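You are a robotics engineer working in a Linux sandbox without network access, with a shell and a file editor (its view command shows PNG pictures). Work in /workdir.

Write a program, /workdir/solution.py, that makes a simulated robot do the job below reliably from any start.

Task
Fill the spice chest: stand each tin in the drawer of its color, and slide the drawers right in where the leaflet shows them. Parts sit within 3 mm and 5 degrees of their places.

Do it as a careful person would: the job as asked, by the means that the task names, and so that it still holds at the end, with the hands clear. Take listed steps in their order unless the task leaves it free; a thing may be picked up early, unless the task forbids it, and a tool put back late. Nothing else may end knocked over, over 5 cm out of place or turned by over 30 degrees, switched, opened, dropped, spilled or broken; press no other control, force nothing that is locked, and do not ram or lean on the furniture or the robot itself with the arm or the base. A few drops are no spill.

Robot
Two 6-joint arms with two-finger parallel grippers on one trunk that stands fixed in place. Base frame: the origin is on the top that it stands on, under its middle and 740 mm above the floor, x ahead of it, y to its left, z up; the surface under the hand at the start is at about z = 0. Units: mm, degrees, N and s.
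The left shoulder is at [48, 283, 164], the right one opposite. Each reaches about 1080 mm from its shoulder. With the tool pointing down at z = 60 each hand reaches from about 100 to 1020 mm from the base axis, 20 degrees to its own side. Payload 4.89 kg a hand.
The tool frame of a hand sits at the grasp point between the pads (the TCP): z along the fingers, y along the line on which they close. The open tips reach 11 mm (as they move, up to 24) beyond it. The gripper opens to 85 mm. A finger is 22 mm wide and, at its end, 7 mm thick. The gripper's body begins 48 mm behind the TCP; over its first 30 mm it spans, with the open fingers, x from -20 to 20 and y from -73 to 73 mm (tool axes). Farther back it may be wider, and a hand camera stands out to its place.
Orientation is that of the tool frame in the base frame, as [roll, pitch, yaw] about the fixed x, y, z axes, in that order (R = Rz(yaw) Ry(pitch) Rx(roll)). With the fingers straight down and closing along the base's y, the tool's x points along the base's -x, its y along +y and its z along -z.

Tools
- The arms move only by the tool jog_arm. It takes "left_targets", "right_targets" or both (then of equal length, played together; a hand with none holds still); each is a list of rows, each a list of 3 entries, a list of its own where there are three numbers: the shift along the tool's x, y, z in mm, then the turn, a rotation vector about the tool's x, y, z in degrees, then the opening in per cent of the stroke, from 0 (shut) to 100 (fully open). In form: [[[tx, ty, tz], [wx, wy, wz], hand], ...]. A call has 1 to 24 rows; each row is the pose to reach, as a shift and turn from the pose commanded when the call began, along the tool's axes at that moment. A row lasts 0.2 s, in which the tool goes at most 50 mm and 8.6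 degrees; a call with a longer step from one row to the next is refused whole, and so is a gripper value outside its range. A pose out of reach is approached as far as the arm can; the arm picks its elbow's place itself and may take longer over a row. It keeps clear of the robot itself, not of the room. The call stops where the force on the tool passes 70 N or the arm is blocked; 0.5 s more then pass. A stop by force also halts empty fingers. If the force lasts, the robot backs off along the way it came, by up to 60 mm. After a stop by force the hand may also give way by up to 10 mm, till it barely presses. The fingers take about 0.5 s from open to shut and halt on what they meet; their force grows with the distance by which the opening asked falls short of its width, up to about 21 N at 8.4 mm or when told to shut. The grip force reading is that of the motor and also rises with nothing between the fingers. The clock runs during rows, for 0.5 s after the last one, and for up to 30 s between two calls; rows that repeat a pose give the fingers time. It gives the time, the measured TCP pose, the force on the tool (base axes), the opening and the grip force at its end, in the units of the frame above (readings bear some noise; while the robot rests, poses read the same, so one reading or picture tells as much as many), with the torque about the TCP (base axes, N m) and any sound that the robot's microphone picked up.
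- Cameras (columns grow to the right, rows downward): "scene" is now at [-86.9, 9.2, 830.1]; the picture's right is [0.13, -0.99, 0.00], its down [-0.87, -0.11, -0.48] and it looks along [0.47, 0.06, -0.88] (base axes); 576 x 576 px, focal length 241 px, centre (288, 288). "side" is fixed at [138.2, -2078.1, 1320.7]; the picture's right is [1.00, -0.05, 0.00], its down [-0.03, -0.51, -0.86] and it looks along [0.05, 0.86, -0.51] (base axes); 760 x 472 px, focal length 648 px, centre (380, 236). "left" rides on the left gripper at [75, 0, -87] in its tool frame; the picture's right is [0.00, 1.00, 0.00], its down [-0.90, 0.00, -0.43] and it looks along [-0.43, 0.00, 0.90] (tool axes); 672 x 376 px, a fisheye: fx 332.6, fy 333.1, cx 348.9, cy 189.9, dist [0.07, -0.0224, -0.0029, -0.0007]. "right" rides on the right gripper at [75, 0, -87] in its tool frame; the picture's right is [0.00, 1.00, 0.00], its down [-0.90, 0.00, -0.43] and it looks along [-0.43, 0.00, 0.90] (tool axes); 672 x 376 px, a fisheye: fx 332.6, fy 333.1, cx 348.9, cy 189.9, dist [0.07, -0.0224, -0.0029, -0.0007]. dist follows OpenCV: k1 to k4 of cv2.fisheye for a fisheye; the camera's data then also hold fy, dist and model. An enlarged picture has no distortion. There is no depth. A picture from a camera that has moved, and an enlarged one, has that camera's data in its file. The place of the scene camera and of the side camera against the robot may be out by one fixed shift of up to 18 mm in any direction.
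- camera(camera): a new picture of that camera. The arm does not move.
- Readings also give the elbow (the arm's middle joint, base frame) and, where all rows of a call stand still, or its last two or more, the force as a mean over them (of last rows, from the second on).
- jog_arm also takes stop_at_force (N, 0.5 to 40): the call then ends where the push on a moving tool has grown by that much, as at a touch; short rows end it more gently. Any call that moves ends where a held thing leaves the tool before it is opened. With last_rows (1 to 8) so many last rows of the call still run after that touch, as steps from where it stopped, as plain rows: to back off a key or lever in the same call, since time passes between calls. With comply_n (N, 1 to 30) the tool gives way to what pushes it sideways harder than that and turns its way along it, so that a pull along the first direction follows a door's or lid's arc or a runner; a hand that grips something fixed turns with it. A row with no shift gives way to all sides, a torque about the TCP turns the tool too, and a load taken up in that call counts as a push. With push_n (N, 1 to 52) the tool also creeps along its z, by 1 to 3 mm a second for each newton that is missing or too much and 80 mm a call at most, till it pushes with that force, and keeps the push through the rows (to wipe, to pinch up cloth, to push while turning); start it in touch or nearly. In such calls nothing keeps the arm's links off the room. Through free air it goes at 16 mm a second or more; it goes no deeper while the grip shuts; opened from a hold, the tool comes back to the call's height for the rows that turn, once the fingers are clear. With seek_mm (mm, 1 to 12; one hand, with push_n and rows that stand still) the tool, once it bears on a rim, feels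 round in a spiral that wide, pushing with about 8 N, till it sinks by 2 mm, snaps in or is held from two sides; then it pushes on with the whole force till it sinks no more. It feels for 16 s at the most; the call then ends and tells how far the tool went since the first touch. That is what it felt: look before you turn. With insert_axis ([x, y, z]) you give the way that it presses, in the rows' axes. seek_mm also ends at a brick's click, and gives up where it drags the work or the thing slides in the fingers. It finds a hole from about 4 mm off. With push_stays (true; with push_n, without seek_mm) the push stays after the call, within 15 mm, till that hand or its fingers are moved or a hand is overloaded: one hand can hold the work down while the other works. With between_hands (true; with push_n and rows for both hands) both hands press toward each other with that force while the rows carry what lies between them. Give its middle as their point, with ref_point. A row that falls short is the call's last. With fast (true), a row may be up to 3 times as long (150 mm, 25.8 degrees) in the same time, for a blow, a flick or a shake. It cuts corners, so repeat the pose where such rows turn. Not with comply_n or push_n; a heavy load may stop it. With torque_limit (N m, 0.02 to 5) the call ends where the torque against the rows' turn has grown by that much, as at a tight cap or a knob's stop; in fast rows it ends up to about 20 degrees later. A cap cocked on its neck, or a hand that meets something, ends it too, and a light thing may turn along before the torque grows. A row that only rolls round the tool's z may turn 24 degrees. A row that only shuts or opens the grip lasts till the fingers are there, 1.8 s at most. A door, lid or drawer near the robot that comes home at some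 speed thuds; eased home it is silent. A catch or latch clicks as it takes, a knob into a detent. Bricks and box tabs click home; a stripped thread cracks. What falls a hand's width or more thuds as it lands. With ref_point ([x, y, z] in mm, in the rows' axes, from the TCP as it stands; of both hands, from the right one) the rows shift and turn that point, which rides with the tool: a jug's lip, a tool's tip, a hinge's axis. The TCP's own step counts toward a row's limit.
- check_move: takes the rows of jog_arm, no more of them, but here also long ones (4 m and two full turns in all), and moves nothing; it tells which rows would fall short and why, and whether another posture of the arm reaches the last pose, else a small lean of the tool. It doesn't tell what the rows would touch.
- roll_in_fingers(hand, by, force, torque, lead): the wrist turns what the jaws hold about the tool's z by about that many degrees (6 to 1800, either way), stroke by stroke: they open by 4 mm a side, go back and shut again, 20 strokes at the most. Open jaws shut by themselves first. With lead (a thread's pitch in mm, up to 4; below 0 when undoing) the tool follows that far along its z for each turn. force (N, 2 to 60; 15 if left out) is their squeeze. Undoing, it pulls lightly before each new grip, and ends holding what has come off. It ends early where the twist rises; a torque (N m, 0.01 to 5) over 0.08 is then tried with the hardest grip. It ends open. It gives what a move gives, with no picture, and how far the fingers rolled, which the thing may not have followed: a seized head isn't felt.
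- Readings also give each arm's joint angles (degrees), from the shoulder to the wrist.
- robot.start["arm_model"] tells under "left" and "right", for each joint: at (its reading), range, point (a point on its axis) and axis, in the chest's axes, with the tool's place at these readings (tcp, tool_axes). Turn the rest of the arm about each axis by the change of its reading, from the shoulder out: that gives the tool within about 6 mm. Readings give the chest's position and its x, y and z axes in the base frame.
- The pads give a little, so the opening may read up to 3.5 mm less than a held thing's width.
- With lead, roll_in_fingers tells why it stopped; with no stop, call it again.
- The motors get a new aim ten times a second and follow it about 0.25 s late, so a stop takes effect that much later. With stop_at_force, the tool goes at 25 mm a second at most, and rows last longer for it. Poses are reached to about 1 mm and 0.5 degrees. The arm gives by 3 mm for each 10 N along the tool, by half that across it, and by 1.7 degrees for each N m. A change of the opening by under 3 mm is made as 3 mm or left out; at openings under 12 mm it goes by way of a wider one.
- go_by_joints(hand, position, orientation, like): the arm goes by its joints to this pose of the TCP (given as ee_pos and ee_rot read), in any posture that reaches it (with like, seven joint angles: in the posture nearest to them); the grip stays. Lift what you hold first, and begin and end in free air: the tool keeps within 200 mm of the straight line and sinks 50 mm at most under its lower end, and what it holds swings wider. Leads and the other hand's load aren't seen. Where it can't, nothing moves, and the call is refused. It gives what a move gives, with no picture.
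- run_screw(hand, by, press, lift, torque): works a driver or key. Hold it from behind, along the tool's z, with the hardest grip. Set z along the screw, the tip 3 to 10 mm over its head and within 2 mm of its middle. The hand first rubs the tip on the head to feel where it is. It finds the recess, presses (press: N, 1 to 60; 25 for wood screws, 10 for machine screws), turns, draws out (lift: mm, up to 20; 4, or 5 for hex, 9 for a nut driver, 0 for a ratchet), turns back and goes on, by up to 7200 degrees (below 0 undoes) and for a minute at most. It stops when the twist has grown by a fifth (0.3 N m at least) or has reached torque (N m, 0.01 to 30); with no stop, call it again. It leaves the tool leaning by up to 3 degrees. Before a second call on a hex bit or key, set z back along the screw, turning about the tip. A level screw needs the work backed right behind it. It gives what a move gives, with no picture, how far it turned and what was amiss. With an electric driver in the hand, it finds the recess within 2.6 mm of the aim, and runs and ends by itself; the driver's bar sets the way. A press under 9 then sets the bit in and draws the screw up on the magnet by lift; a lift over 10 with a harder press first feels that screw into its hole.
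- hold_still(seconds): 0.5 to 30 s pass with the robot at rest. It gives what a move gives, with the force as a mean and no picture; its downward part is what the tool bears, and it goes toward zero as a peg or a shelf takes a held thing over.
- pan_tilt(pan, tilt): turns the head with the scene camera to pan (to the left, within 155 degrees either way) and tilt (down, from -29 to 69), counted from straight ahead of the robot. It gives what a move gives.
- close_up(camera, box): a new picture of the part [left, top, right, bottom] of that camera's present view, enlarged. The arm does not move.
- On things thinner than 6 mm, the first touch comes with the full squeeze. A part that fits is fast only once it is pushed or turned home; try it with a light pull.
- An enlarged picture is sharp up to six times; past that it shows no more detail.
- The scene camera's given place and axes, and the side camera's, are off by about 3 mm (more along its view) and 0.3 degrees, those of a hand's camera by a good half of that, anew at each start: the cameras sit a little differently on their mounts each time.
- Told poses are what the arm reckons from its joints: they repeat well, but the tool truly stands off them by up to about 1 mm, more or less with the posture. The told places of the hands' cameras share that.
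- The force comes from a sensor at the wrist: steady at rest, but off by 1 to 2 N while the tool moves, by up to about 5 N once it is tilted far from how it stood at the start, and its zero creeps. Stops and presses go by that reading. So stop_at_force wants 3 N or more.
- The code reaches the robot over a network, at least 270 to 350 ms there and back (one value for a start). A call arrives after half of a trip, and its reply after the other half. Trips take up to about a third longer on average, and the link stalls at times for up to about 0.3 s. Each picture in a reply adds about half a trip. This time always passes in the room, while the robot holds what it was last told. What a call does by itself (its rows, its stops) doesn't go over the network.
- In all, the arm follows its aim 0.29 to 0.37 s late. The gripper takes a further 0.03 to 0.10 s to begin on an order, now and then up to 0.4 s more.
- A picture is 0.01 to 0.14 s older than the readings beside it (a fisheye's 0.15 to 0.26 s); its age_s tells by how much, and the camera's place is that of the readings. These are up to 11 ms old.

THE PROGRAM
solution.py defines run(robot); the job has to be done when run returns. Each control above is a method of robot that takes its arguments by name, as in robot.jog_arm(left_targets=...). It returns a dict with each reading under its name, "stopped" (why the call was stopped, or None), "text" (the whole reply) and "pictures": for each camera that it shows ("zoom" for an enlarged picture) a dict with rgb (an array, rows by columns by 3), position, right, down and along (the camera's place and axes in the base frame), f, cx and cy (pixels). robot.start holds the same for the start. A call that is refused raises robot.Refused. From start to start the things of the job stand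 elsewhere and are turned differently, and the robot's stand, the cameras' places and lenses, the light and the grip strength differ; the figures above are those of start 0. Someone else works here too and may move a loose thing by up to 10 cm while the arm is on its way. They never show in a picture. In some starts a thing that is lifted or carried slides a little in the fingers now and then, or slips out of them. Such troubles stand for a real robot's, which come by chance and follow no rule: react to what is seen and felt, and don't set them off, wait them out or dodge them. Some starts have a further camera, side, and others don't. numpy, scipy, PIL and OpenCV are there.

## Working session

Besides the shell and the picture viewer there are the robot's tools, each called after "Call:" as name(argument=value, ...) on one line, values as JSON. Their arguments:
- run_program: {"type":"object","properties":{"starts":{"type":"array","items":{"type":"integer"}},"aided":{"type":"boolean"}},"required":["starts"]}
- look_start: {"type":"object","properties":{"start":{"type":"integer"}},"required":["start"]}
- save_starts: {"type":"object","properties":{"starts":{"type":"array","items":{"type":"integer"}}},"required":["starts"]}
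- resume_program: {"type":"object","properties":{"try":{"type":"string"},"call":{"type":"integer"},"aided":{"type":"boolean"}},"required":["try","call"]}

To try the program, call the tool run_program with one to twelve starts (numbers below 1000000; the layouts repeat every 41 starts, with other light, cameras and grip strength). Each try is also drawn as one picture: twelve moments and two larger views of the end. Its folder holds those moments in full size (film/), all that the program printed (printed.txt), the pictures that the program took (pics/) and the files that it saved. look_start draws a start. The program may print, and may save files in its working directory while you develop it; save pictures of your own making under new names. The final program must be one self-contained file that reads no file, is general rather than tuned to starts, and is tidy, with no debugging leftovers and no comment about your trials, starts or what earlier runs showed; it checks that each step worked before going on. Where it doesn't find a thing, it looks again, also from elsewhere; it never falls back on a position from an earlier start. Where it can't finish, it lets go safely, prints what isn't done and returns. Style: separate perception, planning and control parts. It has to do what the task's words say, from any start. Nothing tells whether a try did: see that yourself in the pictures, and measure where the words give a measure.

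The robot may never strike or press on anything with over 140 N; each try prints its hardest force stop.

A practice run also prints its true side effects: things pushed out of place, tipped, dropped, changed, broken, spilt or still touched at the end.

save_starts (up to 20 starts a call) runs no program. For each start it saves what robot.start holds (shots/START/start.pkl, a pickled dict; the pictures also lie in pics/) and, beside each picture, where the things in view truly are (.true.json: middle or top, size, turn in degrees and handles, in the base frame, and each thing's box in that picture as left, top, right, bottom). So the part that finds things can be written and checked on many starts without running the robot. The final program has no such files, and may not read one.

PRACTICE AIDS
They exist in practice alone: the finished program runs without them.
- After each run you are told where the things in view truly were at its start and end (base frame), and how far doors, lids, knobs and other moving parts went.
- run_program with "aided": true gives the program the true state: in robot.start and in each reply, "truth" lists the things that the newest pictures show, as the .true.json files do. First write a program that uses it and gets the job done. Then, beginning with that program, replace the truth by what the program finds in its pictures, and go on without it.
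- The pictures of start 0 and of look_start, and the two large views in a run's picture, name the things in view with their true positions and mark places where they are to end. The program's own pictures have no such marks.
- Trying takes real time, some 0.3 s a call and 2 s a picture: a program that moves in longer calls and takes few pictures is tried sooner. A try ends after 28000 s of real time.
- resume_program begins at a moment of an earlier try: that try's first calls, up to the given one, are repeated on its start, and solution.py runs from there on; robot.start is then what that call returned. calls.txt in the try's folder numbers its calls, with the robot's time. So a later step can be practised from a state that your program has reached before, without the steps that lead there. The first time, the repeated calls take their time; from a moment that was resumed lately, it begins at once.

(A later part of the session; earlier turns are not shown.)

```bash
cd /workdir && cat src/35_finding.py
```

```text
# ======================================================================================
# Perception: finding things
# ======================================================================================

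# Levels of agreement between a pose and the pictures.
STILL_THERE, FOUND, SURE = 0.5, 0.58, 0.74


def spun(ups, step, span=360):
    """Rotations that bring each of a thing's own directions upward, at every heading."""
    return [turn(yaw * Z) @ least_turn(unit(np.asarray(up, float)), Z)
            for up in ups for yaw in np.arange(0, span, step)]


def leaning(count):
    """Upward directions of a thing that stands, or leans over an edge."""
    return [Z] + [turn(a * Z) @ turn(19 * X) @ Z for a in np.arange(count) * 360 / count]


def all_round(count):
    """Directions spread evenly over the sphere."""
    z, angle = np.linspace(-1, 1, 2 * count + 1)[1::2], np.arange(count) * np.pi * (3 - 5 ** 0.5)
    return np.column_stack([np.sqrt(1 - z * z) * np.cos(angle), np.sqrt(1 - z * z) * np.sin(angle), z])


# For each shape the turns that it is likely to have, then all that it can have.
TURNS = {TIN: (spun(leaning(6) + [X, Y], 15, 180), spun([u for u in all_round(70) if u[2] > 0], 15, 180)),
         DRAWER: (spun(leaning(6), 15), spun(all_round(50), 18)),
         FULL_DRAWER: (spun(leaning(6), 15), spun(all_round(50), 18)),
         CHEST: ([turn(yaw * Z) for yaw in range(-15, 16, 5)], spun([Z], 6))}


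def silhouette(view, boxes):
    mask = np.zeros(view.open.shape, np.uint8)
    for centre, axes, half in zip(boxes.centre, boxes.axes, boxes.half):
        corners = centre + (half * lattice(*[(-1, 1)] * 3)) @ axes.T
        if ((corners - view.eye) @ view.rot[:, 2]).min() > 5:
            outline = cv2.convexHull(np.clip(view.project(corners), -5000, 5000).astype(np.int32))
            cv2.fillConvexPoly(mask, outline, 1)
    return mask > 0


@dataclass
class Patch:
    """A patch of one colour in a view: about where it is, its radius and its area."""

    view: View
    spot: np.ndarray
    radius: float
    area: float

    def rank(self):
        """Low for a large patch that is seen from straight above."""
        return -self.area * unit(self.view.eye - self.spot)[2] ** 3

    def repeats(self, other):
        return self.view is other.view and np.linalg.norm(self.spot - other.spot) < 15


def patches(view, colour, explained, ground, lift=25.0):
    """Patches of the colour outside the `explained` boxes, placed `lift` above the `ground`."""
    mask = (view.likeness(colour) * view.open > 0.5) & ~silhouette(view, explained)
    mask = cv2.morphologyEx(mask.astype(np.uint8), cv2.MORPH_CLOSE, np.ones((3, 3)))
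    mask = cv2.morphologyEx(mask, cv2.MORPH_OPEN, np.ones((5, 5)))
    found = []
    for left, top, width, height, count in cv2.connectedComponentsWithStats(mask)[2][1:]:
        if count < 150:
            continue
        ray = unit(view.rays((left + width / 2, top + height / 2)))
        line = view.eye + np.arange(60, 900, 2)[:, None] * ray
        landed = (ground.distance(line) < lift) | (line[:, 2] < lift)
        if landed.any():
            spot = line[landed.argmax()]
            pixel = view.pixel_size(spot)
            found.append(Patch(view, spot, max(width, height) * pixel / 2, count * pixel ** 2))
    return found


def evidence(view, colour, scale, margin):
    """Reduced maps of a view: edges in six directions, then the colour and its absence."""
    def reduced(image):
        return cv2.resize(image, None, fx=scale, fy=scale, interpolation=cv2.INTER_AREA)

    tone, seen, likeness = reduced(view.tone), reduced(view.open), reduced(view.likeness(colour))
    down, right = np.gradient(tone, axis=(0, 1))
    slopes = [np.linalg.norm(np.cos(a) * right + np.sin(a) * down, axis=2) for a in np.arange(6) * np.pi / 6]
    maps = [cv2.dilate(ramp(slopes[k] - slopes[k - 3], 0, 0.1).astype(np.float32), np.ones((2, 2)))
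            for k in range(6)] + [likeness, 1 - likeness]
    unseen = [0.35] * 6 + [0.6, 0.85]
    return np.array([np.pad(cv2.GaussianBlur(image * seen + fill * (1 - seen), (0, 0), 0.6), margin,
                            constant_values=fill) for image, fill in zip(maps, unseen)], np.float32)


@functools.cache
def template(shape, direction):
    points, across, _, outline = edges_facing(shape, shape.middle + 300 * unit(np.array(direction)))
    return points[::2] - shape.middle, across[::2], outline[::2]


def guesses(shape, colour, patch, turns):
    """Slides the shape, in each of the turns, over a patch; gives the best distinct poses."""
    view, cell = patch.view, shape.size / 24
    scale = min(view.pixel_size(patch.spot) / cell, 1.0)
    play = int(np.clip(abs(patch.radius - 0.7 * shape.size) / cell + 6, 6, 24))
    margin = 60 + play
    windows = sliding_window_view(evidence(view, colour, scale, margin), (2 * play + 1,) * 2, axis=(1, 2))
    ranked = []
    for rot in turns:
        points, across, outline = template(shape, tuple(np.round(7 * unit(view.eye - patch.spot) @ rot)))
        pose = frame(rot, patch.spot - rot @ shape.middle)
        points = patch.spot + points @ rot.T
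        middle = view.project(points)
        normal = unit(view.project(points + across @ rot.T) - middle)
        middle = (middle + 0.5) * scale - 0.5
        direction = np.round(np.arctan2(normal[:, 1], normal[:, 0]) * 6 / np.pi).astype(int) % 6
        score = 0
        for layer, places in ((direction, middle), (6, (middle - 1.5 * normal)[outline]),
                              (7, (middle + 1.5 * normal)[outline])):
            column, row = np.clip(np.round(places).astype(int) + margin - play, 0,
                                  np.subtract(windows.shape[2:0:-1], 1)).T
            score = score + windows[layer, row, column].mean(0)
        row, column = np.unravel_index(score.argmax(), score.shape)
        shift = view.rot[:, :2] @ (column - play, row - play) * view.pixel_size(patch.spot) / scale
        ranked.append((score.max(), shifted(pose, shift)))
    best = []
    for score, pose in sorted(ranked, key=lambda entry: -entry[0]):
        if len(best) < 6 and not any(close(pose, other, 20, 25) for _, other in best):
            best.append((score, pose))
    return best


def identify(shapes, colour, patch, views, company, possible=lambda shape, pose: True):
    """Which of the shapes the patch is, and how it lies: (agreement, shape, pose)."""
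    best = (0.0, None, None)
    for stage in range(2):
        tried = [(score, shape, pose) for shape in shapes
                 for score, pose in guesses(shape, colour, patch, TURNS[shape][stage])]
        tried.sort(key=lambda entry: -entry[0])
        for score, shape, pose in tried[:10]:
            if score < tried[0][0] - (0.12 if best[0] > SURE else 0.3):
                break
            wide = shape.size / 10
            pose = fit(shape, pose, [patch.view], company, colour, rough=(wide, wide), fine=(),
                       freedom=(8, 8, 3, 10, 10, 20))
            pose = fit(shape, pose, views, company, colour, rough=ROUGH)
            quality, shown = agreement(shape, pose, views, company, colour)
            if shown > 0.6 and quality > best[0] and possible(shape, pose):
                best = (quality, shape, pose)
        if best[0] > SURE or best[0] < 0.25:
            break
    return best


@dataclass(eq=False)
class Thing:
    """`pose` is where it was last seen; it is `lost` while it is not known to be there."""

    name: str
    colour: str
    shape: Shape
    pose: np.ndarray = None
    lost: bool = True

    @property
    def middle(self):
        return apply(self.pose, self.shape.middle)


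class Scene:
    """What is known of the things, kept up to date from pictures."""

    def __init__(self):
        self.board, self.chest = Thing("board", "board", BOARD), Thing("chest", "wood", CHEST)
        self.tins = {colour: Thing(f"{colour} tin", colour, TIN) for colour in LEAFLET}
        self.drawers = {colour: Thing(f"{colour} drawer", colour, DRAWER) for colour in LEAFLET}
        self.parts = [*self.drawers.values(), *self.tins.values()]
        self.things = [self.board, self.chest, *self.parts]
        self.held = None
        self.room_origin = None

    # ----- how things stand to each other

    def bay(self, colour):
        """The pose of the drawer of this colour when it is right in."""
        return slid(self.chest.pose, BAYS[LEAFLET[colour]])

    def loaded(self, colour):
        tin, drawer = self.tins[colour], self.drawers[colour]
        if tin.pose is None or drawer.pose is None or tin is self.held:
            return False
        off = inverse(drawer.pose @ TIN_SEAT) @ tin.pose
        return bool(np.all(np.abs(off[:3, 3]) < (9, 6, 6)) and tilt(off) < 9 and abs(off[0, 0]) > 0.97)

    def off_centre(self, colour):
        """How far a tin stands from the middle of its drawer's tray."""
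        return apart(self.drawers[colour].pose @ TIN_SEAT, self.tins[colour].pose)[0]

    def way_left(self, colour):
        """How far the drawer has still to slide, or None if it does not lie in the mouth of its bay."""
        drawer = self.drawers[colour]
        if drawer.pose is None or drawer is self.held or self.chest.pose is None:
            return None
        off = inverse(self.bay(colour)) @ drawer.pose
        rear = apply(off, TRAY_LENGTH * X)
        inside = 3 < rear[0] < TRAY_LENGTH + 5 and np.all(np.abs(rear[1:]) < 5) and off[0, 0] > 0.98
        return -off[0, 3] if inside and off[2, 2] > 0.98 else None

    def riders(self, thing):
        """The things that move along with this one."""
        if thing is self.chest:
            return [rider for colour, drawer in self.drawers.items() if self.way_left(colour) is not None
                    for rider in (drawer, *self.riders(drawer))]
        return [self.tins[thing.colour]] if thing.shape is DRAWER and self.loaded(thing.colour) else []

    def carried(self):
        """The tins that stand in drawers and the drawers that lie in bays."""
        return [rider for thing in self.things for rider in self.riders(thing)]

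    def moving(self, thing, pose):
        """The poses of a thing and its riders if it goes to `pose`, or away (None)."""
        riders = self.riders(thing)
        step = None if pose is None or not riders else pose @ inverse(thing.pose)
        return {thing: pose, **{rider: None if step is None else step @ rider.pose for rider in riders}}

    def put(self, thing, pose):
        for each, new in self.moving(thing, pose).items():
            each.pose = new
        thing.lost = False

    def hulls(self, changes=()):
        poses = {thing: thing.pose for thing in self.things} | dict(changes)
        return Boxes.joined(thing.shape.hull.at(pose) for thing, pose in poses.items() if pose is not None)

    def company(self, colour, but):
        others = [thing for thing in self.things if not thing.lost and thing not in but]
        return Company(Boxes.joined(thing.shape.boxes.at(thing.pose) for thing in others),
                       Boxes.joined(thing.shape.hull.at(thing.pose) for thing in others
                                    if thing.colour == colour))

    def on_the_top(self, point):
        """Whether a point is where the parts can be: before the leaflet and short of the next job."""
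        if self.room_origin is None:
            return 100 < point[0] < 650 and abs(point[1]) < 500
        x, y = (point - self.room_origin)[:2]
        return point[0] > 20 and x < 190 and -570 < y < 640 and point[2] < 150

    # ----- following things in pictures

    def update(self, views, focus=()):
        """Checks the things that the views show and looks for those that are lost.

        The things in `focus` are measured anew; the others only if they are seen to have moved.
        """
        if self.board.lost:
            self._find_board(views)
        if self.chest.lost or self._follow(self.chest, views, self.chest in focus) < STILL_THERE:
            self._find_chest(views)
        if self.room_origin is None:
            return
        doubtful = {}
        for part in sorted(self.parts, key=lambda part: part is not self.held):
            if not part.lost and (part in focus or part is not self.held):
                quality = self._follow(part, views, part in focus)
                if quality < (STILL_THERE if part in self.carried() else SURE) and part is not self.held:
                    doubtful[part] = quality
        for part in doubtful:
            part.lost = True
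        for colour in LEAFLET:
            self._find_parts(colour, views, doubtful)
        for part, quality in doubtful.items():
            part.lost &= quality < STILL_THERE
        for colour in filter(self.loaded, LEAFLET):
            self._seat(self.tins[colour], self.drawers[colour])

    @staticmethod
    def _seat(tin, drawer):
        """Stands a tin that is in its drawer squarely on the floor of the tray."""
        off = inverse(drawer.pose @ TIN_SEAT) @ tin.pose
        tin.pose = drawer.pose @ TIN_SEAT @ frame(turn(180 * (off[0, 0] < 0) * Z),
                                                  np.clip(off[:3, 3], -TIN_PLAY, TIN_PLAY))

    def _find_board(self, views):
        pose = find_board(views)
        if agreement(BOARD, pose, views, Company(), "board")[0] > 0.35:
            self.put(self.board, pose)

    def _find_chest(self, views):
        self.chest.lost, company = True, self.company("wood", but=[self.chest])
        found = [patch for view in views for patch in patches(view, "wood", NOTHING, NOTHING, lift=90)
                 if self.on_the_top(patch.spot) and 12000 < patch.area < 90000]
        for patch in sorted(found, key=Patch.rank)[:3]:
            quality, _, pose = identify([CHEST], "wood", patch, views, Company())
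            if quality < 0.4:
                continue
            pose = frame(turn(heading(pose) * Z), (*pose[:2, 3], BOARD_THICKNESS))
            pose = best_shift(CHEST, pose, views, company, lattice(*[np.arange(-20, 21)] * 2, [0]))
            pose = fit(CHEST, pose, views, company, freedom=ON_ITS_BASE)
            if agreement(CHEST, pose, views, company, "wood")[0] > STILL_THERE:
                self.put(self.chest, pose)
                if self.room_origin is None:
                    self.room_origin = pose[:3, 3] * (1, 1, 0)
                return

    def _follow(self, thing, views, in_focus):
        """Fits a thing near where it was and tells how well that went; 1 if it is not in view.

        The less likely a change is, the better it has to explain the pictures.
        """
        shape, company = thing.shape, self.company(thing.colour, but=[thing])
        if agreement(shape, thing.pose, views, company, thing.colour)[1] < (0.16 if in_focus else 0.75):
            return 1.0
        best, chosen = (-np.inf, 0.0), None
        for index, (handicap, pose) in enumerate(self._candidates(thing, views, company, in_focus)):
            quality = agreement(shape, pose, views, company, thing.colour)[0]
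            if quality - handicap > best[0]:
                best, chosen = (quality - handicap, quality), pose if in_focus or index else thing.pose
            if best[1] > (0.86 if in_focus else SURE):
                break
        if best[1] > STILL_THERE:
            self.put(thing, chosen)
        return best[1]

    def _candidates(self, thing, views, company, in_focus):
        """Fitted poses with their handicaps: unmoved, slid and turned a little, then freely fitted."""
        shape, held, carried = thing.shape, thing is self.held, thing in self.carried()
        pivot, angles = thing.middle, (0,)
        if held:
            axes, freedom, pivot = views[0].tool[:3, [2, 0, 1]], BETWEEN_PADS, views[0].tool[:3, 3]
            angles += tuple(side * angle for angle in (6, 13, 21, 30, 40, 50, 61, 73, 86) for side in (1, -1))
        elif carried or thing is self.chest:
            axes, freedom = thing.pose[:3, :3], ON_ITS_BASE
        else:
            flat = np.abs(thing.pose[2, :3]).max() > 1 - 1e-6
            axes, freedom = np.eye(3), FREE if in_focus and not flat else ON_ITS_BASE
            angles += (7, -7, 15, -15)

        def snug(start):
            pose = fit(shape, start, views, company, freedom=freedom, axes=axes)
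            return self._settled(thing, pose, views) if freedom is FREE else pose

        yield 0.0, snug(thing.pose)
        for angle in angles:
            start = frame(turn(angle * axes[:, 2]), pivot) @ frame(pos=-pivot) @ thing.pose
            for reach in (3, 12):
                shifts = lattice(*[np.arange(-reach, reach + 1)] * 2, [0]) @ axes.T
                yield 0.02 + (reach + min(abs(angle), 30)) / 400, snug(best_shift(shape, start, views, company, shifts))
        if not (held or carried or thing is self.chest):
            pose = self._settled(thing, fit(shape, thing.pose, views, company, thing.colour, ROUGH), views)
            if self._rests(shape, pose, views, but=[thing, *self.riders(thing)]):
                yield 0.08, pose

    def _rests(self, shape, pose, views, but):
        """Whether a thing at this pose neither floats nor cuts into another."""
        others = [thing for thing in self.things if not thing.lost and thing not in but]
        skin, boxes = apply(pose, shape.skin), shape.boxes.at(pose)
        gaps = [skin[:, 2].min()]
        for other in others:
            gaps += [other.shape.boxes.at(other.pose).distance(skin).min(),
                     boxes.distance(apply(other.pose, other.shape.skin)).min()]
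        distance = min(np.linalg.norm(view.eye - skin.mean(0)) for view in views)
        return abs(min(gaps)) < 0.025 * distance and self.on_the_top(skin.mean(0))

    def _settled(self, thing, pose, views):
        """If the thing seems to lie flat on something, the best pose in which it does."""
        rot, middle = pose[:3, :3], apply(pose, thing.shape.middle)
        up = rot[:, np.abs(rot[2]).argmax()]
        up = up * np.sign(up[2])
        if up[2] < np.cos(np.radians(10)):
            return pose
        level = frame(pos=middle) @ frame(least_turn(up, Z)) @ frame(pos=-middle) @ pose
        foot = apply(level, thing.shape.corners)[:, 2].min()
        company = self.company(thing.colour, but=[thing, *self.riders(thing)])
        probes = middle * (1, 1, 0) + lattice((-8, 8), (-8, 8), foot + np.arange(9, -10, -0.1))
        solid = probes[(company.screens.distance(probes) <= 0) | (probes[:, 2] <= 0), 2]
        if not len(solid) or solid.max() > foot + 8.9:
            return pose
        sight = min((view.eye - middle for view in views), key=np.linalg.norm)
        company = self.company(thing.colour, but=[thing])
        level = fit(thing.shape, shifted(level, (solid.max() + 0.05 - foot) * sight / sight[2]), views,
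                    company, fine=(3, 2.2, 1.6, 1.2, 1.0), freedom=ON_ITS_BASE)
        free, flat = (agreement(thing.shape, p, views, company, thing.colour)[0] for p in (pose, level))
        return level if flat > free - 0.1 else pose

    def _find_parts(self, colour, views, doubtful):
        """Accounts for the patches of a colour that no known thing explains."""
        tin, drawer, tried = self.tins[colour], self.drawers[colour], []
        ground = self.hulls({part: None for part in self.parts})
        for _ in range(6):
            known = [part for part in self.parts if not part.lost and colour in (part.colour, "cream")]
            explained = Boxes.joined(part.shape.hull.at(part.pose).grown(6) for part in known)
            wanted = [part for part in (tin, drawer) if part.lost]
            fresh = [patch for view in views for patch in patches(view, colour, explained, ground)
                     if self.on_the_top(patch.spot) and patch.area > (500 if wanted else 1400)
                     and not any(patch.repeats(other) for other in tried)]
            if not fresh:
                return
            tried.append(min(fresh, key=Patch.rank))
            candidates = [part for part in wanted or (tin, drawer) if part is not self.held]
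            if candidates:
                self._account_for(tried[-1], views, candidates, doubtful)

    def _account_for(self, patch, views, candidates, doubtful):
        """Puts one of the candidates where the patch is, if that beats what is known of it."""
        colour = candidates[0].colour
        tin, drawer = self.tins[colour], self.drawers[colour]
        shapes = [part.shape for part in candidates]
        if drawer in candidates and tin is not self.held:
            shapes.append(FULL_DRAWER)
        company = self.company(colour, but=candidates)
        quality, shape, pose = identify(
            shapes, colour, patch, views, company,
            lambda shape, pose: self._rests(shape, pose, views, but=candidates + [tin] * (shape is FULL_DRAWER)))
        part = tin if shape is TIN else drawer
        if quality < (max(FOUND, doubtful.get(part, 0) + 0.08) if part.lost else SURE):
            return
        if shape is TIN and lid_vote(pose, views, company) < 0:
            pose = pose @ frame(turn(180 * X), TIN_HEIGHT * Z)
        if shape is DRAWER and self.loaded(colour):
            tin.lost, tin.pose = True, None
        part.pose, part.lost = pose, False
        if shape is FULL_DRAWER:
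            self.put(tin, pose @ TIN_SEAT)
        self.put(part, self._settled(part, pose, views))
```

```bash
cd /workdir && cat src/40_routes.py src/60_control.py
```

```text
# ======================================================================================
# Planning: free room and routes
# ======================================================================================

# The gaps that an arm keeps: to the room, to the rest of the robot, and to things that it passes.
ROOM_MARGIN, ROBOT_MARGIN, TRANSIT_MARGIN = 12.0, 26.0, 10.0


def surroundings(origin, left_wall=648.0):
    """Room that the arms keep out of, laid out from where the chest was found: the shelf overhead
    with its brackets, the wall on the left, the leaflet behind and the next job on the right."""
    overhead = [(x, 900, -2000, 2000, z, 1500) for x, z in ((40, 675), (90, 633), (150, 590), (220, 500))]
    spans = overhead + [(-2000, 900, left_wall, 2000, 0, 1500), (196, 900, -2000, 2000, 0, 100),
                        (240, 900, -2000, 2000, 0, 280), (-300, 900, -2000, -590, 0, 72)]
    return Boxes.spanning(spans).at(frame(pos=origin))


def unseen_surroundings(left_arm):
    """The same at its tightest, for as long as the chest is not found. Where the left arm is, is free."""
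    extent = (left_arm[:, 1] + left_arm[:, 3]).max()
    return surroundings((280, 0, 0), max(648.0, extent + ROOM_MARGIN + TRANSIT_MARGIN))


UNSEEN_WORK = Boxes.spanning([(90, 600, -330, 330, 0, 88), (270, 600, -330, 330, 0, 215)])


class FreeRoom:
    """Tells how much room one arm has among things and furniture, with the other arm standing still."""

    def __init__(self, arm, things, furniture, other_arm):
        self.arm, self.things = arm, things
        self.fixed = Boxes.joined([furniture.grown(ROOM_MARGIN), MAST_FOOT.grown(6)])
        self.robot = np.concatenate([other_arm, MAST - (0, 0, 0, ROBOT_MARGIN - ROOM_MARGIN)])

    def gaps(self, poses, opening, load=None):
        """Over the poses, the least gap to the things and the least to spare toward all else.

        Both are minus infinity if a pose is out of reach. `load` holds balls for what the hand
        carries, in the tool frame.
        """
        poses = np.reshape(poses, (-1, 4, 4))
        if not self.arm.reaches(poses).all():
            return np.full(2, -np.inf)
        return np.min([(30.0, 30.0)] + [self._gaps(poses[i:i + 6], opening, load)
                                        for i in range(0, len(poses), 6)], 0)

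    def clearance(self, poses, opening, load=None):
        return self.gaps(poses, opening, load).min()

    def _gaps(self, poses, opening, load):
        hand = balls_at(poses, hand_balls(round(opening)))
        upper, fore, wrist = self.arm.links(poses)
        own = np.concatenate([upper, fore[:, :-3], np.tile(self.arm.column, (len(poses), 1, 1))], 1)
        gaps = [(np.inf, self._between(np.concatenate([hand, wrist[:, -2:]], 1), own) - ROBOT_MARGIN)]
        for part in (hand, upper, fore, wrist):
            things, fixed, robot = self._round(part.reshape(-1, 4))
            gaps.append((things, min(fixed, robot - ROBOT_MARGIN)))
        if load is not None:
            load = balls_at(poses, load)
            things, fixed, robot = self._round(load.reshape(-1, 4))
            gaps.append((min(things, robot + 4, self._between(load, own) + 4), fixed))
        return np.min(gaps, 0)

    def _round(self, balls):
        """The gaps from these balls to the things or the top, to the furniture, and to the robot."""
        centres, radii = balls[:, :3], balls[:, 3]
        middle = centres.mean(0)
        extent = (np.linalg.norm(centres - middle, axis=1) + radii).max() + 30 + ROBOT_MARGIN
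        things, fixed = (boxes.where(boxes.distances(middle[None])[0] < extent).distance(centres)
                         for boxes in (self.things, self.fixed))
        robot = self.robot[np.linalg.norm(self.robot[:, :3] - middle, axis=1) - self.robot[:, 3] < extent]
        return ((np.minimum(things, centres[:, 2]) - radii).min(), (fixed - radii).min(),
                self._between(balls[None], robot[None]))

    @staticmethod
    def _between(a, b):
        if not b.size:
            return np.inf
        p, q = a[..., :3], b[..., :3]
        squared = dot(p, p)[:, :, None] + dot(q, q)[:, None] - 2 * p @ q.transpose(0, 2, 1)
        return (np.sqrt(np.maximum(squared, 0)) - a[:, :, None, 3] - b[:, None, :, 3]).min()

    def allows(self, path, opening, load=None, margin=TRANSIT_MARGIN):
        """Whether a path of straight legs is free, and does not wind the wrist past its end.

        The path may begin and end in a tight place, but must not be tighter on the way.
        """
        poses = np.concatenate([leg.sampled(8, 4) for leg in path])
        if not self.arm.reaches(poses).all() or np.abs(np.diff(self.arm.joints(poses), axis=0)).max() > 40:
            return False
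        ends = poses[[0, -1]]
        at_ends = np.minimum(self.gaps(ends, opening, load) - 1, (margin, 3.0))
        midway = np.linalg.norm(poses[:, None, :3, 3] - ends[:, :3, 3], axis=2).min(1) > 35
        return all(np.all(self.gaps(some, opening, load) >= least) for some, least in (
            (poses[::6], at_ends), (poses[midway], (margin, at_ends[1])), (poses[~midway], at_ends)))

    def route(self, start, goal, opening, load=None):
        """A short, low and free path between two poses, or None."""
        if self.clearance(goal, opening, load) < 0:
            return None
        joints = self.arm.joints([start, goal])
        spin = self.arm.side * (np.diff(joints[:, 5]) - np.diff(joints[:, 0]))[0]
        paths = (Leg.through(start, goal, corners, spin) for corners in self._detours(start[:3, 3], goal[:3, 3]))
        return next((path for path in paths if self.allows(path, opening, load)), None)

    def _detours(self, a, b):
        """Candidate corner lists from a to b, the cheapest first."""
        side, options = self.arm.side, []
        for level in (0, 130, 165, 200, 250, 310, 380):
            if 0 < level <= min(a[2], b[2]):
                continue
            over_a, over_b = np.maximum(a, (-1e9, -1e9, level)), np.maximum(b, (-1e9, -1e9, level))
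            y, z = (over_a + over_b)[1:] / 2
            vias = [[], [(230, y, z)], [(200, a[1], over_a[2]), (200, b[1], over_b[2])],
                    [(230, 120 * side, min(z, 360))], [(330, y, min(z, 300))],
                    [(150, 60 * side, 380)], [(120, 50 * side, 460)], [(300, 250 * side, min(z, 330))]]
            for via in vias:
                corners = np.array([a, over_a, *via, over_b, b], float)
                length = np.linalg.norm(np.diff(corners, axis=0), axis=1).sum()
                options.append((length + 1.5 * max(level, min(a[2], b[2])) + 25 * len(via), corners))
        return [corners for _, corners in sorted(options, key=lambda option: option[0])]


class Leg:
    """A straight move. The tool spins about the vertical by about `spin` and leans as needed."""

    def __init__(self, start, end, spin=0.0):
        self.start, self.end = start, end
        quaternion = Rotation.from_matrix(end[:3, :3] @ start[:3, :3].T).as_quat()
        twist = 2 * np.degrees(np.arctan2(quaternion[2], quaternion[3]))
        self.spin = twist + 360 * np.round((spin - twist) / 360)
        self.lean = turn_vector(turn(-self.spin * Z) @ end[:3, :3] @ start[:3, :3].T)
        self.length = np.linalg.norm(end[:3, 3] - start[:3, 3])
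        self.angle = np.hypot(self.spin, np.linalg.norm(self.lean))

    def at(self, shares):
        shares = np.reshape(shares, (-1, 1))
        poses = np.tile(self.start, (len(shares), 1, 1))
        poses[:, :3, :3] = turn(shares * self.spin * Z) @ turn(shares * self.lean) @ self.start[:3, :3]
        poses[:, :3, 3] += shares * (self.end[:3, 3] - self.start[:3, 3])
        return poses

    def sampled(self, step, angle_step):
        count = int(max(self.length / step, self.angle / angle_step)) + 2
        return self.at(np.linspace(0, 1, count))

    @classmethod
    def through(cls, start, goal, corners, spin):
        """Legs through the corners; the first and the last one, up and down, do not turn."""
        whole = cls(start, goal, spin)
        lengths = np.linalg.norm(np.diff(corners[1:-1], axis=0), axis=1) + 1e-6
        shares = np.concatenate([[0, 0], np.cumsum(lengths) / lengths.sum(), [1]])
        poses = whole.at(shares)
        poses[:, :3, 3] = corners
        legs = [cls(a, b, share * whole.spin) for a, b, share in zip(poses, poses[1:], np.diff(shares))]
        return [leg for leg in legs if leg.length > 0.5 or leg.angle > 0.5] or [whole]

    @classmethod
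    def chain(cls, *poses):
        return [cls(a, b) for a, b in zip(poses, poses[1:])]


# ======================================================================================
# Control
# ======================================================================================

class Trouble(Exception):
    """A step did not go as planned."""


class Driver:
    """Moves the arms, works the grippers and takes the pictures."""

    MAX_ROWS, TURN_STEP = 24, 7.6

    def __init__(self, robot):
        self.robot, self.reading = robot, robot.start
        self.asked = {hand: self.opening(hand) for hand in ARMS}

    def pose(self, hand):
        rot = Rotation.from_euler("xyz", self.reading[f"{hand}_ee_rot"], degrees=True).as_matrix()
        return frame(rot, self.reading[f"{hand}_ee_pos"])

    def opening(self, hand):
        return float(np.clip(self.reading[f"{hand}_gripper_width"], 0, FULL_OPENING))

    def force(self, hand):
        return np.array(self.reading[f"{hand}_ft_force"])

    def balls(self, hand):
        return ARMS[hand].balls(self.pose(hand), self.opening(hand))

    def _jog(self, hand, poses, **guards):
        """Plays up to 24 poses and tells why the call was stopped, if it was."""
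        back, percent = inverse(self.pose(hand)), 100 * self.asked[hand] / FULL_OPENING
        rows = [[step[:3, 3].tolist(), turn_vector(step[:3, :3]).tolist(), float(percent)]
                for step in back @ np.asarray(poses)]
        try:
            self.reading = self.robot.jog_arm(**{f"{hand}_targets": rows}, **guards)
        except self.robot.Refused as refusal:
            return f"the call was refused ({refusal})"
        return self.reading["stopped"]

    def _rows(self, leg, step):
        """Poses for the rows of one leg, easing in and out."""
        need = max(leg.length / step, leg.angle / self.TURN_STEP, 0.01)
        for count in itertools.count(1):
            from_end = np.minimum(np.arange(count), np.arange(count)[::-1])
            speed = np.minimum(1, 0.35 + 0.4 * from_end)
            if speed.sum() >= need:
                return list(leg.at(np.cumsum(speed) / speed.sum()))

    def follow(self, hand, path, step=44.0, **guards):
        """Goes along the legs with `step` mm a row; tells why it stopped short, if it did."""
        calls = [[]]
        for leg in path:
            rows = self._rows(leg, step)
            if calls[-1] and len(calls[-1]) + len(rows) > self.MAX_ROWS:
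                calls.append([])
            for row in rows:
                if len(calls[-1]) == self.MAX_ROWS:
                    calls.append([])
                calls[-1].append(row)
        for rows in calls:
            stopped = self._jog(hand, rows, **guards)
            distance, angle = apart(self.pose(hand), rows[-1])
            if stopped or distance > 6 or angle > 3:
                return stopped or "the arm fell short"
        return None

    def move(self, hand, goal, step=44.0, **guards):
        return self.follow(hand, [Leg(self.pose(hand), goal)], step, **guards)

    def set_opening(self, hand, opening):
        opening = float(np.clip(opening, 0, FULL_OPENING))
        if opening != self.asked[hand]:
            self.asked[hand] = opening
            self._jog(hand, [self.pose(hand)] * 2)

    def close_up(self, hand, box):
        return self.robot.close_up(camera=hand, box=[int(v) for v in box])["pictures"]["zoom"]
```

```bash
cd /workdir && cat src/50_moves.py
```

```text
# ======================================================================================
# Planning: grasps and moves
# ======================================================================================

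HOVER = 70.0
STEEPEST_LEAN = 52.0
# How far past an expected touch the hand aims.
OVERSHOOT = 4.0
PARKED = {hand: pointing_down(0, 190 * arm.side, 715, -70 * arm.side) for hand, arm in ARMS.items()}
OTHER = {"left": "right", "right": "left"}


@dataclass(eq=False)
class Grasp:
    """The tool's pose in the frame of the thing, the width between the pads, and a dislike."""

    tool: np.ndarray
    width: float
    cost: float = 0.0

    def as_taken(self, tool):
        """The grasp of a hand that shut at `tool`; the pads draw the thing square between them."""
        off = inverse(self.tool) @ tool
        return Grasp(self.tool @ frame(turn(turn_vector(off[:3, :3]) * Y), off[:3, 3] * (1, 0, 1)), self.width)


def ring_of_grasps(shape, closing, width, places):
    """Grasps that close along one axis and come from all round it.

    Each place is a point, how far the fingertips reach past it, and a cost.
    """
    grasps, balls = [], hand_balls(min(width + 7, FULL_OPENING))
    for angle, side, (point, depth, cost) in itertools.product(range(0, 360, 15), (1, -1), places):
        way = turn(angle * closing) @ np.roll(closing, 1)
        tool = frame(np.array([np.cross(side * closing, way), side * closing, way]).T,
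                     np.add(point, (depth - tip_reach(width)) * way))
        if (shape.boxes.distance(apply(tool, balls[:, :3])) - balls[:, 3]).min() > 1.8:
            grasps.append(Grasp(tool, width, cost))
    return grasps


GRASPS = {
    TIN: ring_of_grasps(TIN, Y, TIN_WIDTH, [((0, 0, 22), 6, 0), ((0, 0, 22), -2, 1),
                                            ((9, 0, 22), -2, 9), ((-9, 0, 22), -2, 9)])
    + ring_of_grasps(TIN, X, TIN_LENGTH, [((0, 0, 22), 4, 5), ((0, 7, 22), 0, 14), ((0, -7, 22), 0, 14)])
    + ring_of_grasps(TIN, Z, TIN_HEIGHT, [((0, 0, 22), 4, 5)]),
    DRAWER: ring_of_grasps(DRAWER, Y, TRAY_WIDTH, [((23, 0, 11), 8, 0), ((23, 0, 11), 3, 5),
                                                   ((35, 0, 11), 8, 8), ((35, 0, 11), 3, 12),
                                                   ((48, 0, 11), 8, 16)])
    + ring_of_grasps(DRAWER, Y, PLATE_SIZE, [((-3.4, 0, 30), 4, 14)])
    + ring_of_grasps(DRAWER, X, PLATE_THICKNESS, [((-3.4, 0, 42), 8, 12), ((-3.4, 0, 46), 8, 16)])
    + ring_of_grasps(DRAWER, X, TRAY_LENGTH + PLATE_THICKNESS, [((29.5, 0, 13), -10, 40)])}

# Ways to lie other than upright, for turning a thing over in two moves.
SIDE_RESTS = {TIN: (Y, -Y, X, -X), DRAWER: (Y, -Y, -X)}

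# In the frame of a bay: the lane in which its drawer is lowered and slid in.
LANE = Boxes.spanning([(-112, -8, -54, 54, -5, 150)])
# In the frame of the chest: where no part is put out of the way.
FORECOURT = Boxes.spanning([(-85, 0, -130, 130, 0, 100)])


def lean(tool):
    return np.degrees(np.arccos(np.clip(-tool[..., 2, 2], -1, 1)))


@dataclass
class Move:
    """Carry a thing to a goal, which is a pose in the frame of the `anchor` if there is one."""

    thing: Thing
    hand: str
    grasp: Grasp
    goal: np.ndarray
    anchor: Thing = None

    @property
    def target(self):
        return self.goal if self.anchor is None else self.anchor.pose @ self.goal


@dataclass
class Push:
    """Push a drawer that lies in the mouth of its bay right in."""

    thing: Thing
    hand: str


@dataclass
class Way:
    """Tool poses from free air to the work, and the opening for coming or going empty."""

    poses: list
    opening: float


class Planner:
    """Chooses the next move. `hand` is the one that is out; `grip` is how it holds the scene's
    held thing; `assumed` gives things other poses than they have, or takes them away.

    `margin` is the least gap that the fingers keep. A move that is under way makes do with less.
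    `mishaps` are the hands and tool poses with which something has gone wrong.
    """

    def __init__(self, scene, hand, grip=None, margin=2.0, mishaps=(), assumed=()):
        self.scene, self.hand, self.grip, self.margin, self.mishaps = scene, hand, grip, margin, mishaps
        self.layout = {thing: thing.pose for thing in scene.things} | dict(assumed)
        self.hands = [hand] if scene.held else [hand, OTHER[hand]]
        self._ways_to_take = {}

    def assuming(self, changes):
        return Planner(self.scene, self.hand, self.grip, self.margin, self.mishaps, self.layout | changes)

    def shunned(self, hand, tool):
        """What has gone wrong twice is not tried again."""
        return sum(hand == other and close(tool, pose, 8, 10) for other, pose in self.mishaps) > 1

    def room(self, hand, without=()):
        things = Boxes.joined(thing.shape.boxes.at(pose) for thing, pose in self.layout.items()
                              if pose is not None and thing not in without)
        return FreeRoom(ARMS[hand], things, surroundings(self.scene.room_origin), parked_balls(OTHER[hand]))

    def load(self, group, tool, slack=0.0):
        """What a hand at `tool` carries, as balls in the tool frame."""
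        points = np.concatenate([apply(inverse(tool) @ self.layout[thing], thing.shape.skin) for thing in group])
        return np.column_stack([points, np.full(len(points), -slack)])

    def group(self, thing):
        return [thing, *self.scene.riders(thing)]

    # ----- can a hand get at it?

    def access(self, hand, group, grasp):
        """The way by which a hand lifts the group from where it lies, or sets it there."""
        tool = self.layout[group[0]] @ grasp.tool
        room = self.room(hand, without=group)
        if (lean(tool) > STEEPEST_LEAN or self.shunned(hand, tool)
                or room.clearance(tool, grasp.width) < self.margin - 1):
            return None
        opening = self._opening(hand, tool, grasp)
        if opening is None:
            return None
        load = self.load(group, tool, slack=2.5)
        for first in (6 * Z, 3 * Z - 25 * self.scene.chest.pose[:3, 0]):
            poses = [shifted(tool, first + rise * Z) for rise in (HOVER, 45, 20, 0)]
            if room.clearance(poses, grasp.width, load) > self.margin - 1:
                return Way([poses[0], poses[-1], tool], opening)
        return None

    def _opening(self, hand, tool, grasp, extras=(18, 12, 7)):
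        """The opening with which the empty hand best comes and goes along its fingers."""
        room, poses = self.room(hand), [slid(tool, -back * Z) for back in (0, 12, 25, 45, HOVER)]
        best = (self.margin - 0.5, None)
        for extra in extras:
            opening = min(grasp.width + extra, FULL_OPENING)
            gap = room.clearance(poses, opening)
            if gap > best[0] + 0.5:
                best = (gap, opening)
            if gap > 2.9:
                break
        return best[1]

    def way_to_take(self, thing, hand, grasp):
        if (hand, grasp, thing) not in self._ways_to_take:
            self._ways_to_take[hand, grasp, thing] = self.access(hand, self.group(thing), grasp)
        return self._ways_to_take[hand, grasp, thing]

    def way_to_deliver(self, move):
        """Two poses to stop at and look, then those at which the thing touches down."""
        if move.anchor is self.scene.chest:
            return self._way_into_bay(move)
        there = self.assuming(self.scene.moving(move.thing, move.target))
        way = there.access(move.hand, self.group(move.thing), move.grasp)
        if way is None or not close(way.poses[1], way.poses[2], 10, 1):
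            return None
        above, _, tool = way.poses
        if move.anchor is None:
            return Way([above, shifted(tool, 12 * Z), tool], way.opening)
        aside = slid(shifted(above, 15 * Z), -35 * X)
        if there.room(move.hand).clearance(aside, move.grasp.width) < TRANSIT_MARGIN:
            aside = above
        return Way([aside, shifted(tool, (TRAY_HEIGHT + 6) * Z), tool], way.opening)

    def _way_into_bay(self, move):
        group, grasp = self.group(move.thing), move.grasp

        def tool_at(out, up):
            return slid(move.target, (-out, 0, up)) @ grasp.tool

        if lean(tool_at(0, 0)) > 25 or self.shunned(move.hand, tool_at(0, 0)):
            return None
        entry, room = TRAY_LENGTH + 7, self.room(move.hand, without=group)
        load = self.load(group, self.layout[move.thing] @ grasp.tool)
        if room.clearance([tool_at(entry, up) for up in (HOVER, 45, 20, 4)], grasp.width, load) < self.margin:
            return None
        for out in range(30, 55, 2):
            if room.clearance([tool_at(back, 0) for back in (out, entry)], grasp.width) < 2:
                continue
            there = self.assuming(self.scene.moving(move.thing, slid(move.target, -out * X)))
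            opening = there._opening(move.hand, tool_at(out, 0), grasp, extras=(10, 7))
            if opening is not None:
                return Way([tool_at(entry, HOVER), tool_at(entry, 6), tool_at(entry, 0), tool_at(out, 0)], opening)
        return None

    def way_to_push(self, push):
        """Down before the knob with shut fingers, then along the bay."""
        colour = push.thing.colour
        bay, left = self.scene.bay(colour), self.scene.way_left(colour)
        if left is None:
            return None
        sideways = apply(inverse(bay) @ push.thing.pose, -KNOB_REACH * X)[1]
        at_knob = pointing_down(-KNOB_REACH - FINGER_WIDTH / 2, 0, KNOB_HEIGHT - 12 + tip_reach(0))
        before = bay @ shifted(at_knob, (-left - 6, sideways, 0))
        poses = [shifted(before, HOVER * Z), before, bay @ shifted(at_knob, OVERSHOOT * X)]
        room = self.room(push.hand, without=self.group(push.thing))
        samples = np.concatenate([leg.sampled(8, 4) for leg in Leg.chain(*poses)])
        free = room.clearance(samples, 0.0) > self.margin - 0.5 and not self.shunned(push.hand, poses[-1])
        return Way(poses, 0.0) if free else None

    # ----- single moves

    def _holds(self, thing, goal):
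        """(cost, hand, grasp) for the grasps that lean little enough here and at the goal."""
        if thing is self.scene.held:
            return [(0.0, self.hand, self.grip)]
        grasps = GRASPS[thing.shape]
        tools = np.array([grasp.tool for grasp in grasps])
        here, there = lean(self.layout[thing] @ tools), lean(goal @ tools)
        costs = 0.3 * (here + there) + [grasp.cost for grasp in grasps]
        holds = [(costs[i] + 15 * (hand != self.hand), hand, grasps[i]) for hand in self.hands
                 for i in np.flatnonzero(np.maximum(here, there) < STEEPEST_LEAN)]
        return sorted(holds, key=lambda hold: hold[0])

    def carry(self, thing, goals, anchor=None, limit=np.inf, suits=lambda goal: True):
        """A move to the first of the goals that suits and can be reached at a cost within the limit."""
        held = thing is self.scene.held
        for goal in goals:
            holds = (hold for hold in self._holds(thing, goal if anchor is None else anchor.pose @ goal)
                     if hold[0] < limit and (held or self.way_to_take(thing, *hold[1:])))
            for count, (_, hand, grasp) in enumerate(itertools.islice(holds, 40 if anchor else 16)):
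                if count == 0 and not suits(goal):
                    break
                move = Move(thing, hand, grasp, goal, anchor)
                way, tool = self.way_to_deliver(move), self.layout[thing] @ grasp.tool
                if way and self.room(hand, without=self.group(thing)).route(
                        tool if held else self.way_to_take(thing, hand, grasp).poses[0], way.poses[0],
                        grasp.width, self.load(self.group(thing), tool)):
                    return move
        return None

    def seat_tin(self, colour):
        tin, drawer = self.scene.tins[colour], self.scene.drawers[colour]
        seats = [TIN_SEAT, TIN_SEAT @ frame(turn(180 * Z))]
        seats.sort(key=lambda seat: apart(drawer.pose @ seat, tin.pose)[1])
        return self.carry(tin, seats, drawer, limit=14) or self.carry(tin, seats, drawer, limit=36)

    def insert_drawer(self, colour):
        return self.carry(self.scene.drawers[colour], [frame(pos=BAYS[LEAFLET[colour]])],
                          self.scene.chest, limit=34)

    def push_drawer(self, colour):
        pushes = (Push(self.scene.drawers[colour], hand) for hand in self.hands)
        return next((push for push in pushes if self.way_to_push(push)), None)

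    # ----- putting things where they are easier to work with

    def level_under(self, shape, pose):
        """The height of the board or of the top, if the thing's whole footprint is over one of them."""
        points = apply(inverse(self.scene.board.pose) @ pose, shape.corners)
        beyond = (np.abs(points[:, :2]) - BOARD.high[:2]).max(1)
        return BOARD_THICKNESS if beyond.max() < 6 else 0.0 if beyond.min() > 1 else None

    def _plain_grasps(self, shape):
        upright = [grasp for grasp in GRASPS[shape] if lean(grasp.tool) < 1]
        if shape is DRAWER:
            return [grasp for grasp in upright if grasp.cost == 0 and grasp.tool[0, 0] < 0]
        return [grasp for grasp in upright if grasp.cost == 1]

    def handy(self, thing, pose):
        """Whether the job can go on from this pose: the tin goes in and the drawer lifts out."""
        tin, drawer = self.scene.tins[thing.colour], self.scene.drawers[thing.colour]
        seat = (pose if thing is drawer else drawer.pose) @ TIN_SEAT
        seated = self.assuming({thing: pose} | {tin: seat})
        seating = [hand for hand in ARMS if any(seated.access(hand, [tin], grasp)
                                                for grasp in self._plain_grasps(TIN))]
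        if thing is tin:
            there = self.assuming({tin: pose})
            return any(all(there.access(hand, [tin], grasp) for grasp in self._plain_grasps(TIN))
                       for hand in seating or ARMS)
        return bool(seating) and any(seated.access(hand, [drawer, tin], grasp)
                                     for hand in ARMS for grasp in self._plain_grasps(DRAWER))

    def ready_for_tin(self, drawer):
        level = self.level_under(DRAWER, drawer.pose)
        return (tilt(drawer.pose) < 3 and level is not None and abs(drawer.pose[2, 3] - level) < 3
                and self.handy(drawer, drawer.pose))

    def spots(self, thing, ups, barred):
        """Free, flat places outside the `barred` boxes, the best first, with one of the thing's
        directions `ups` upward."""
        scene, shape, chest = self.scene, thing.shape, self.scene.chest.pose
        others = [other.shape.boxes.at(pose) for other, pose in self.layout.items()
                  if pose is not None and other not in (scene.board, *self.group(thing))]
        others = Boxes.joined(others + [MAST_FOOT.grown(20), barred])
        places = apply(chest, lattice(np.arange(-220, 130, 20), np.arange(-340, 341, 20), [10]))
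        gaps = others.distance(places)
        keep = (gaps > 35) & (places[:, 0] > 110)
        places, gaps = places[keep], gaps[keep]
        ideal = apply(chest, (-75, 0, 0))
        place_costs = (0.25 * np.linalg.norm(places - thing.middle, axis=1)
                       + 0.3 * np.linalg.norm(places - ideal, axis=1) + 2 * np.maximum(shape.size + 35 - gaps, 0))
        rots = spun(ups, 30)
        turn_costs = np.array([0.15 * apart(frame(rot), thing.pose)[1]
                               + 0.3 * abs(heading(rot)) * (shape is DRAWER) for rot in rots])
        for index in np.argsort((place_costs[:, None] + turn_costs).ravel())[:4000]:
            place, rot = places[index // len(rots)], rots[index % len(rots)]
            pose = frame(rot, place - rot @ shape.middle)
            level = self.level_under(shape, pose)
            if level is not None:
                pose = shifted(pose, (level - apply(pose, shape.corners)[:, 2].min()) * Z)
                skin = apply(pose, shape.skin)
                edge = np.abs(apply(inverse(scene.board.pose), skin)[:, :2]) - BOARD.high[:2]
                if others.distance(skin).min() > 14 and np.abs(edge.max(1)).min() > 5:
                    yield pose

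    def put_aside(self, thing, *boxes):
        return self.restage(thing, Boxes.joined([FORECOURT.at(self.scene.chest.pose), *boxes]))

    def restage(self, thing, barred=NOTHING):
        """A move that leaves the thing upright and handy or, failing that, a step nearer to it."""
        def some(ups, count):
            spread = []
            for pose in self.spots(thing, ups, barred):
                if not any(close(pose, other, 45, 10) for other in spread):
                    spread.append(pose)
                    if len(spread) == count:
                        break
            return spread

        upright, handy = some([Z], 70), functools.cache(lambda key: self.handy(thing, by_key[key]))
        by_key = {id(pose): pose for pose in upright}
        for limit in (14, 30, np.inf):
            move = self.carry(thing, upright, limit=limit, suits=lambda pose: handy(id(pose)))
            if move:
                return move
        move = self.carry(thing, upright)
        if move is None and (tilt(thing.pose) > 60 or thing is self.scene.held):
            move = self.carry(thing, some(SIDE_RESTS[thing.shape], 120))
        return move

    # ----- what to do next

    def next_move(self, colour, play):
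        """The next move toward having this colour's drawer filled and in, or None.

        A tin that stands more than `play` off the middle of its tray is stood there again.
        """
        scene, held = self.scene, self.scene.held
        tin, drawer = scene.tins[colour], scene.drawers[colour]
        lane = LANE.at(scene.bay(colour))
        in_lane = [part for part in self._loose_parts() if part not in (held, *self.group(drawer), tin)
                   and lane.distance(apply(part.pose, part.shape.skin)).min() < 0]
        if in_lane:
            subject, tries = in_lane[0], [lambda plan: plan.put_aside(in_lane[0])]
        elif scene.loaded(colour) and scene.way_left(colour) is not None:
            subject, tries = None, [lambda plan: plan.push_drawer(colour)]
        elif scene.loaded(colour):
            subject, tries = drawer, [lambda plan: plan.insert_drawer(colour), lambda plan: plan.restage(drawer)]
            if held is None and scene.off_centre(colour) > play:
                tries.insert(0, lambda plan: plan.seat_tin(colour))
        elif held is not drawer and self.ready_for_tin(drawer):
            subject, tries = tin, [lambda plan: plan.seat_tin(colour), lambda plan: plan.restage(tin)]
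        else:
            subject, tries = drawer, [lambda plan: plan.restage(drawer)]
        if held not in (None, subject):
            return self.put_aside(held)
        return next(filter(None, (attempt(self) for attempt in tries)), None) or self._make_room(
            subject or drawer, tries)

    def _loose_parts(self):
        """The parts that may be moved: not those in the bays, and a filled drawer as one."""
        riders = self.scene.carried()
        return [part for part in self.scene.parts if part.pose is not None and part not in riders]

    def _make_room(self, subject, tries):
        """A move that takes away a neighbour which stands in the way of all the tries."""
        if self.scene.held:
            return None
        distance = {part: np.linalg.norm(part.middle - subject.middle) for part in self._loose_parts()
                    if part is not subject}
        near = sorted((part for part in distance if distance[part] < 150), key=distance.get)
        in_the_way = [part for part in near[:3] if any(
            attempt(self.assuming(self.scene.moving(part, None))) for attempt in tries)]
        round_it = Boxes.spanning([(-110, 110) * 3]).at(frame(pos=subject.middle))
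        return next(filter(None, (self.put_aside(part, round_it) for part in in_the_way or near)), None)


@functools.cache
def parked_balls(hand):
    return ARMS[hand].balls(PARKED[hand], FULL_OPENING)
```

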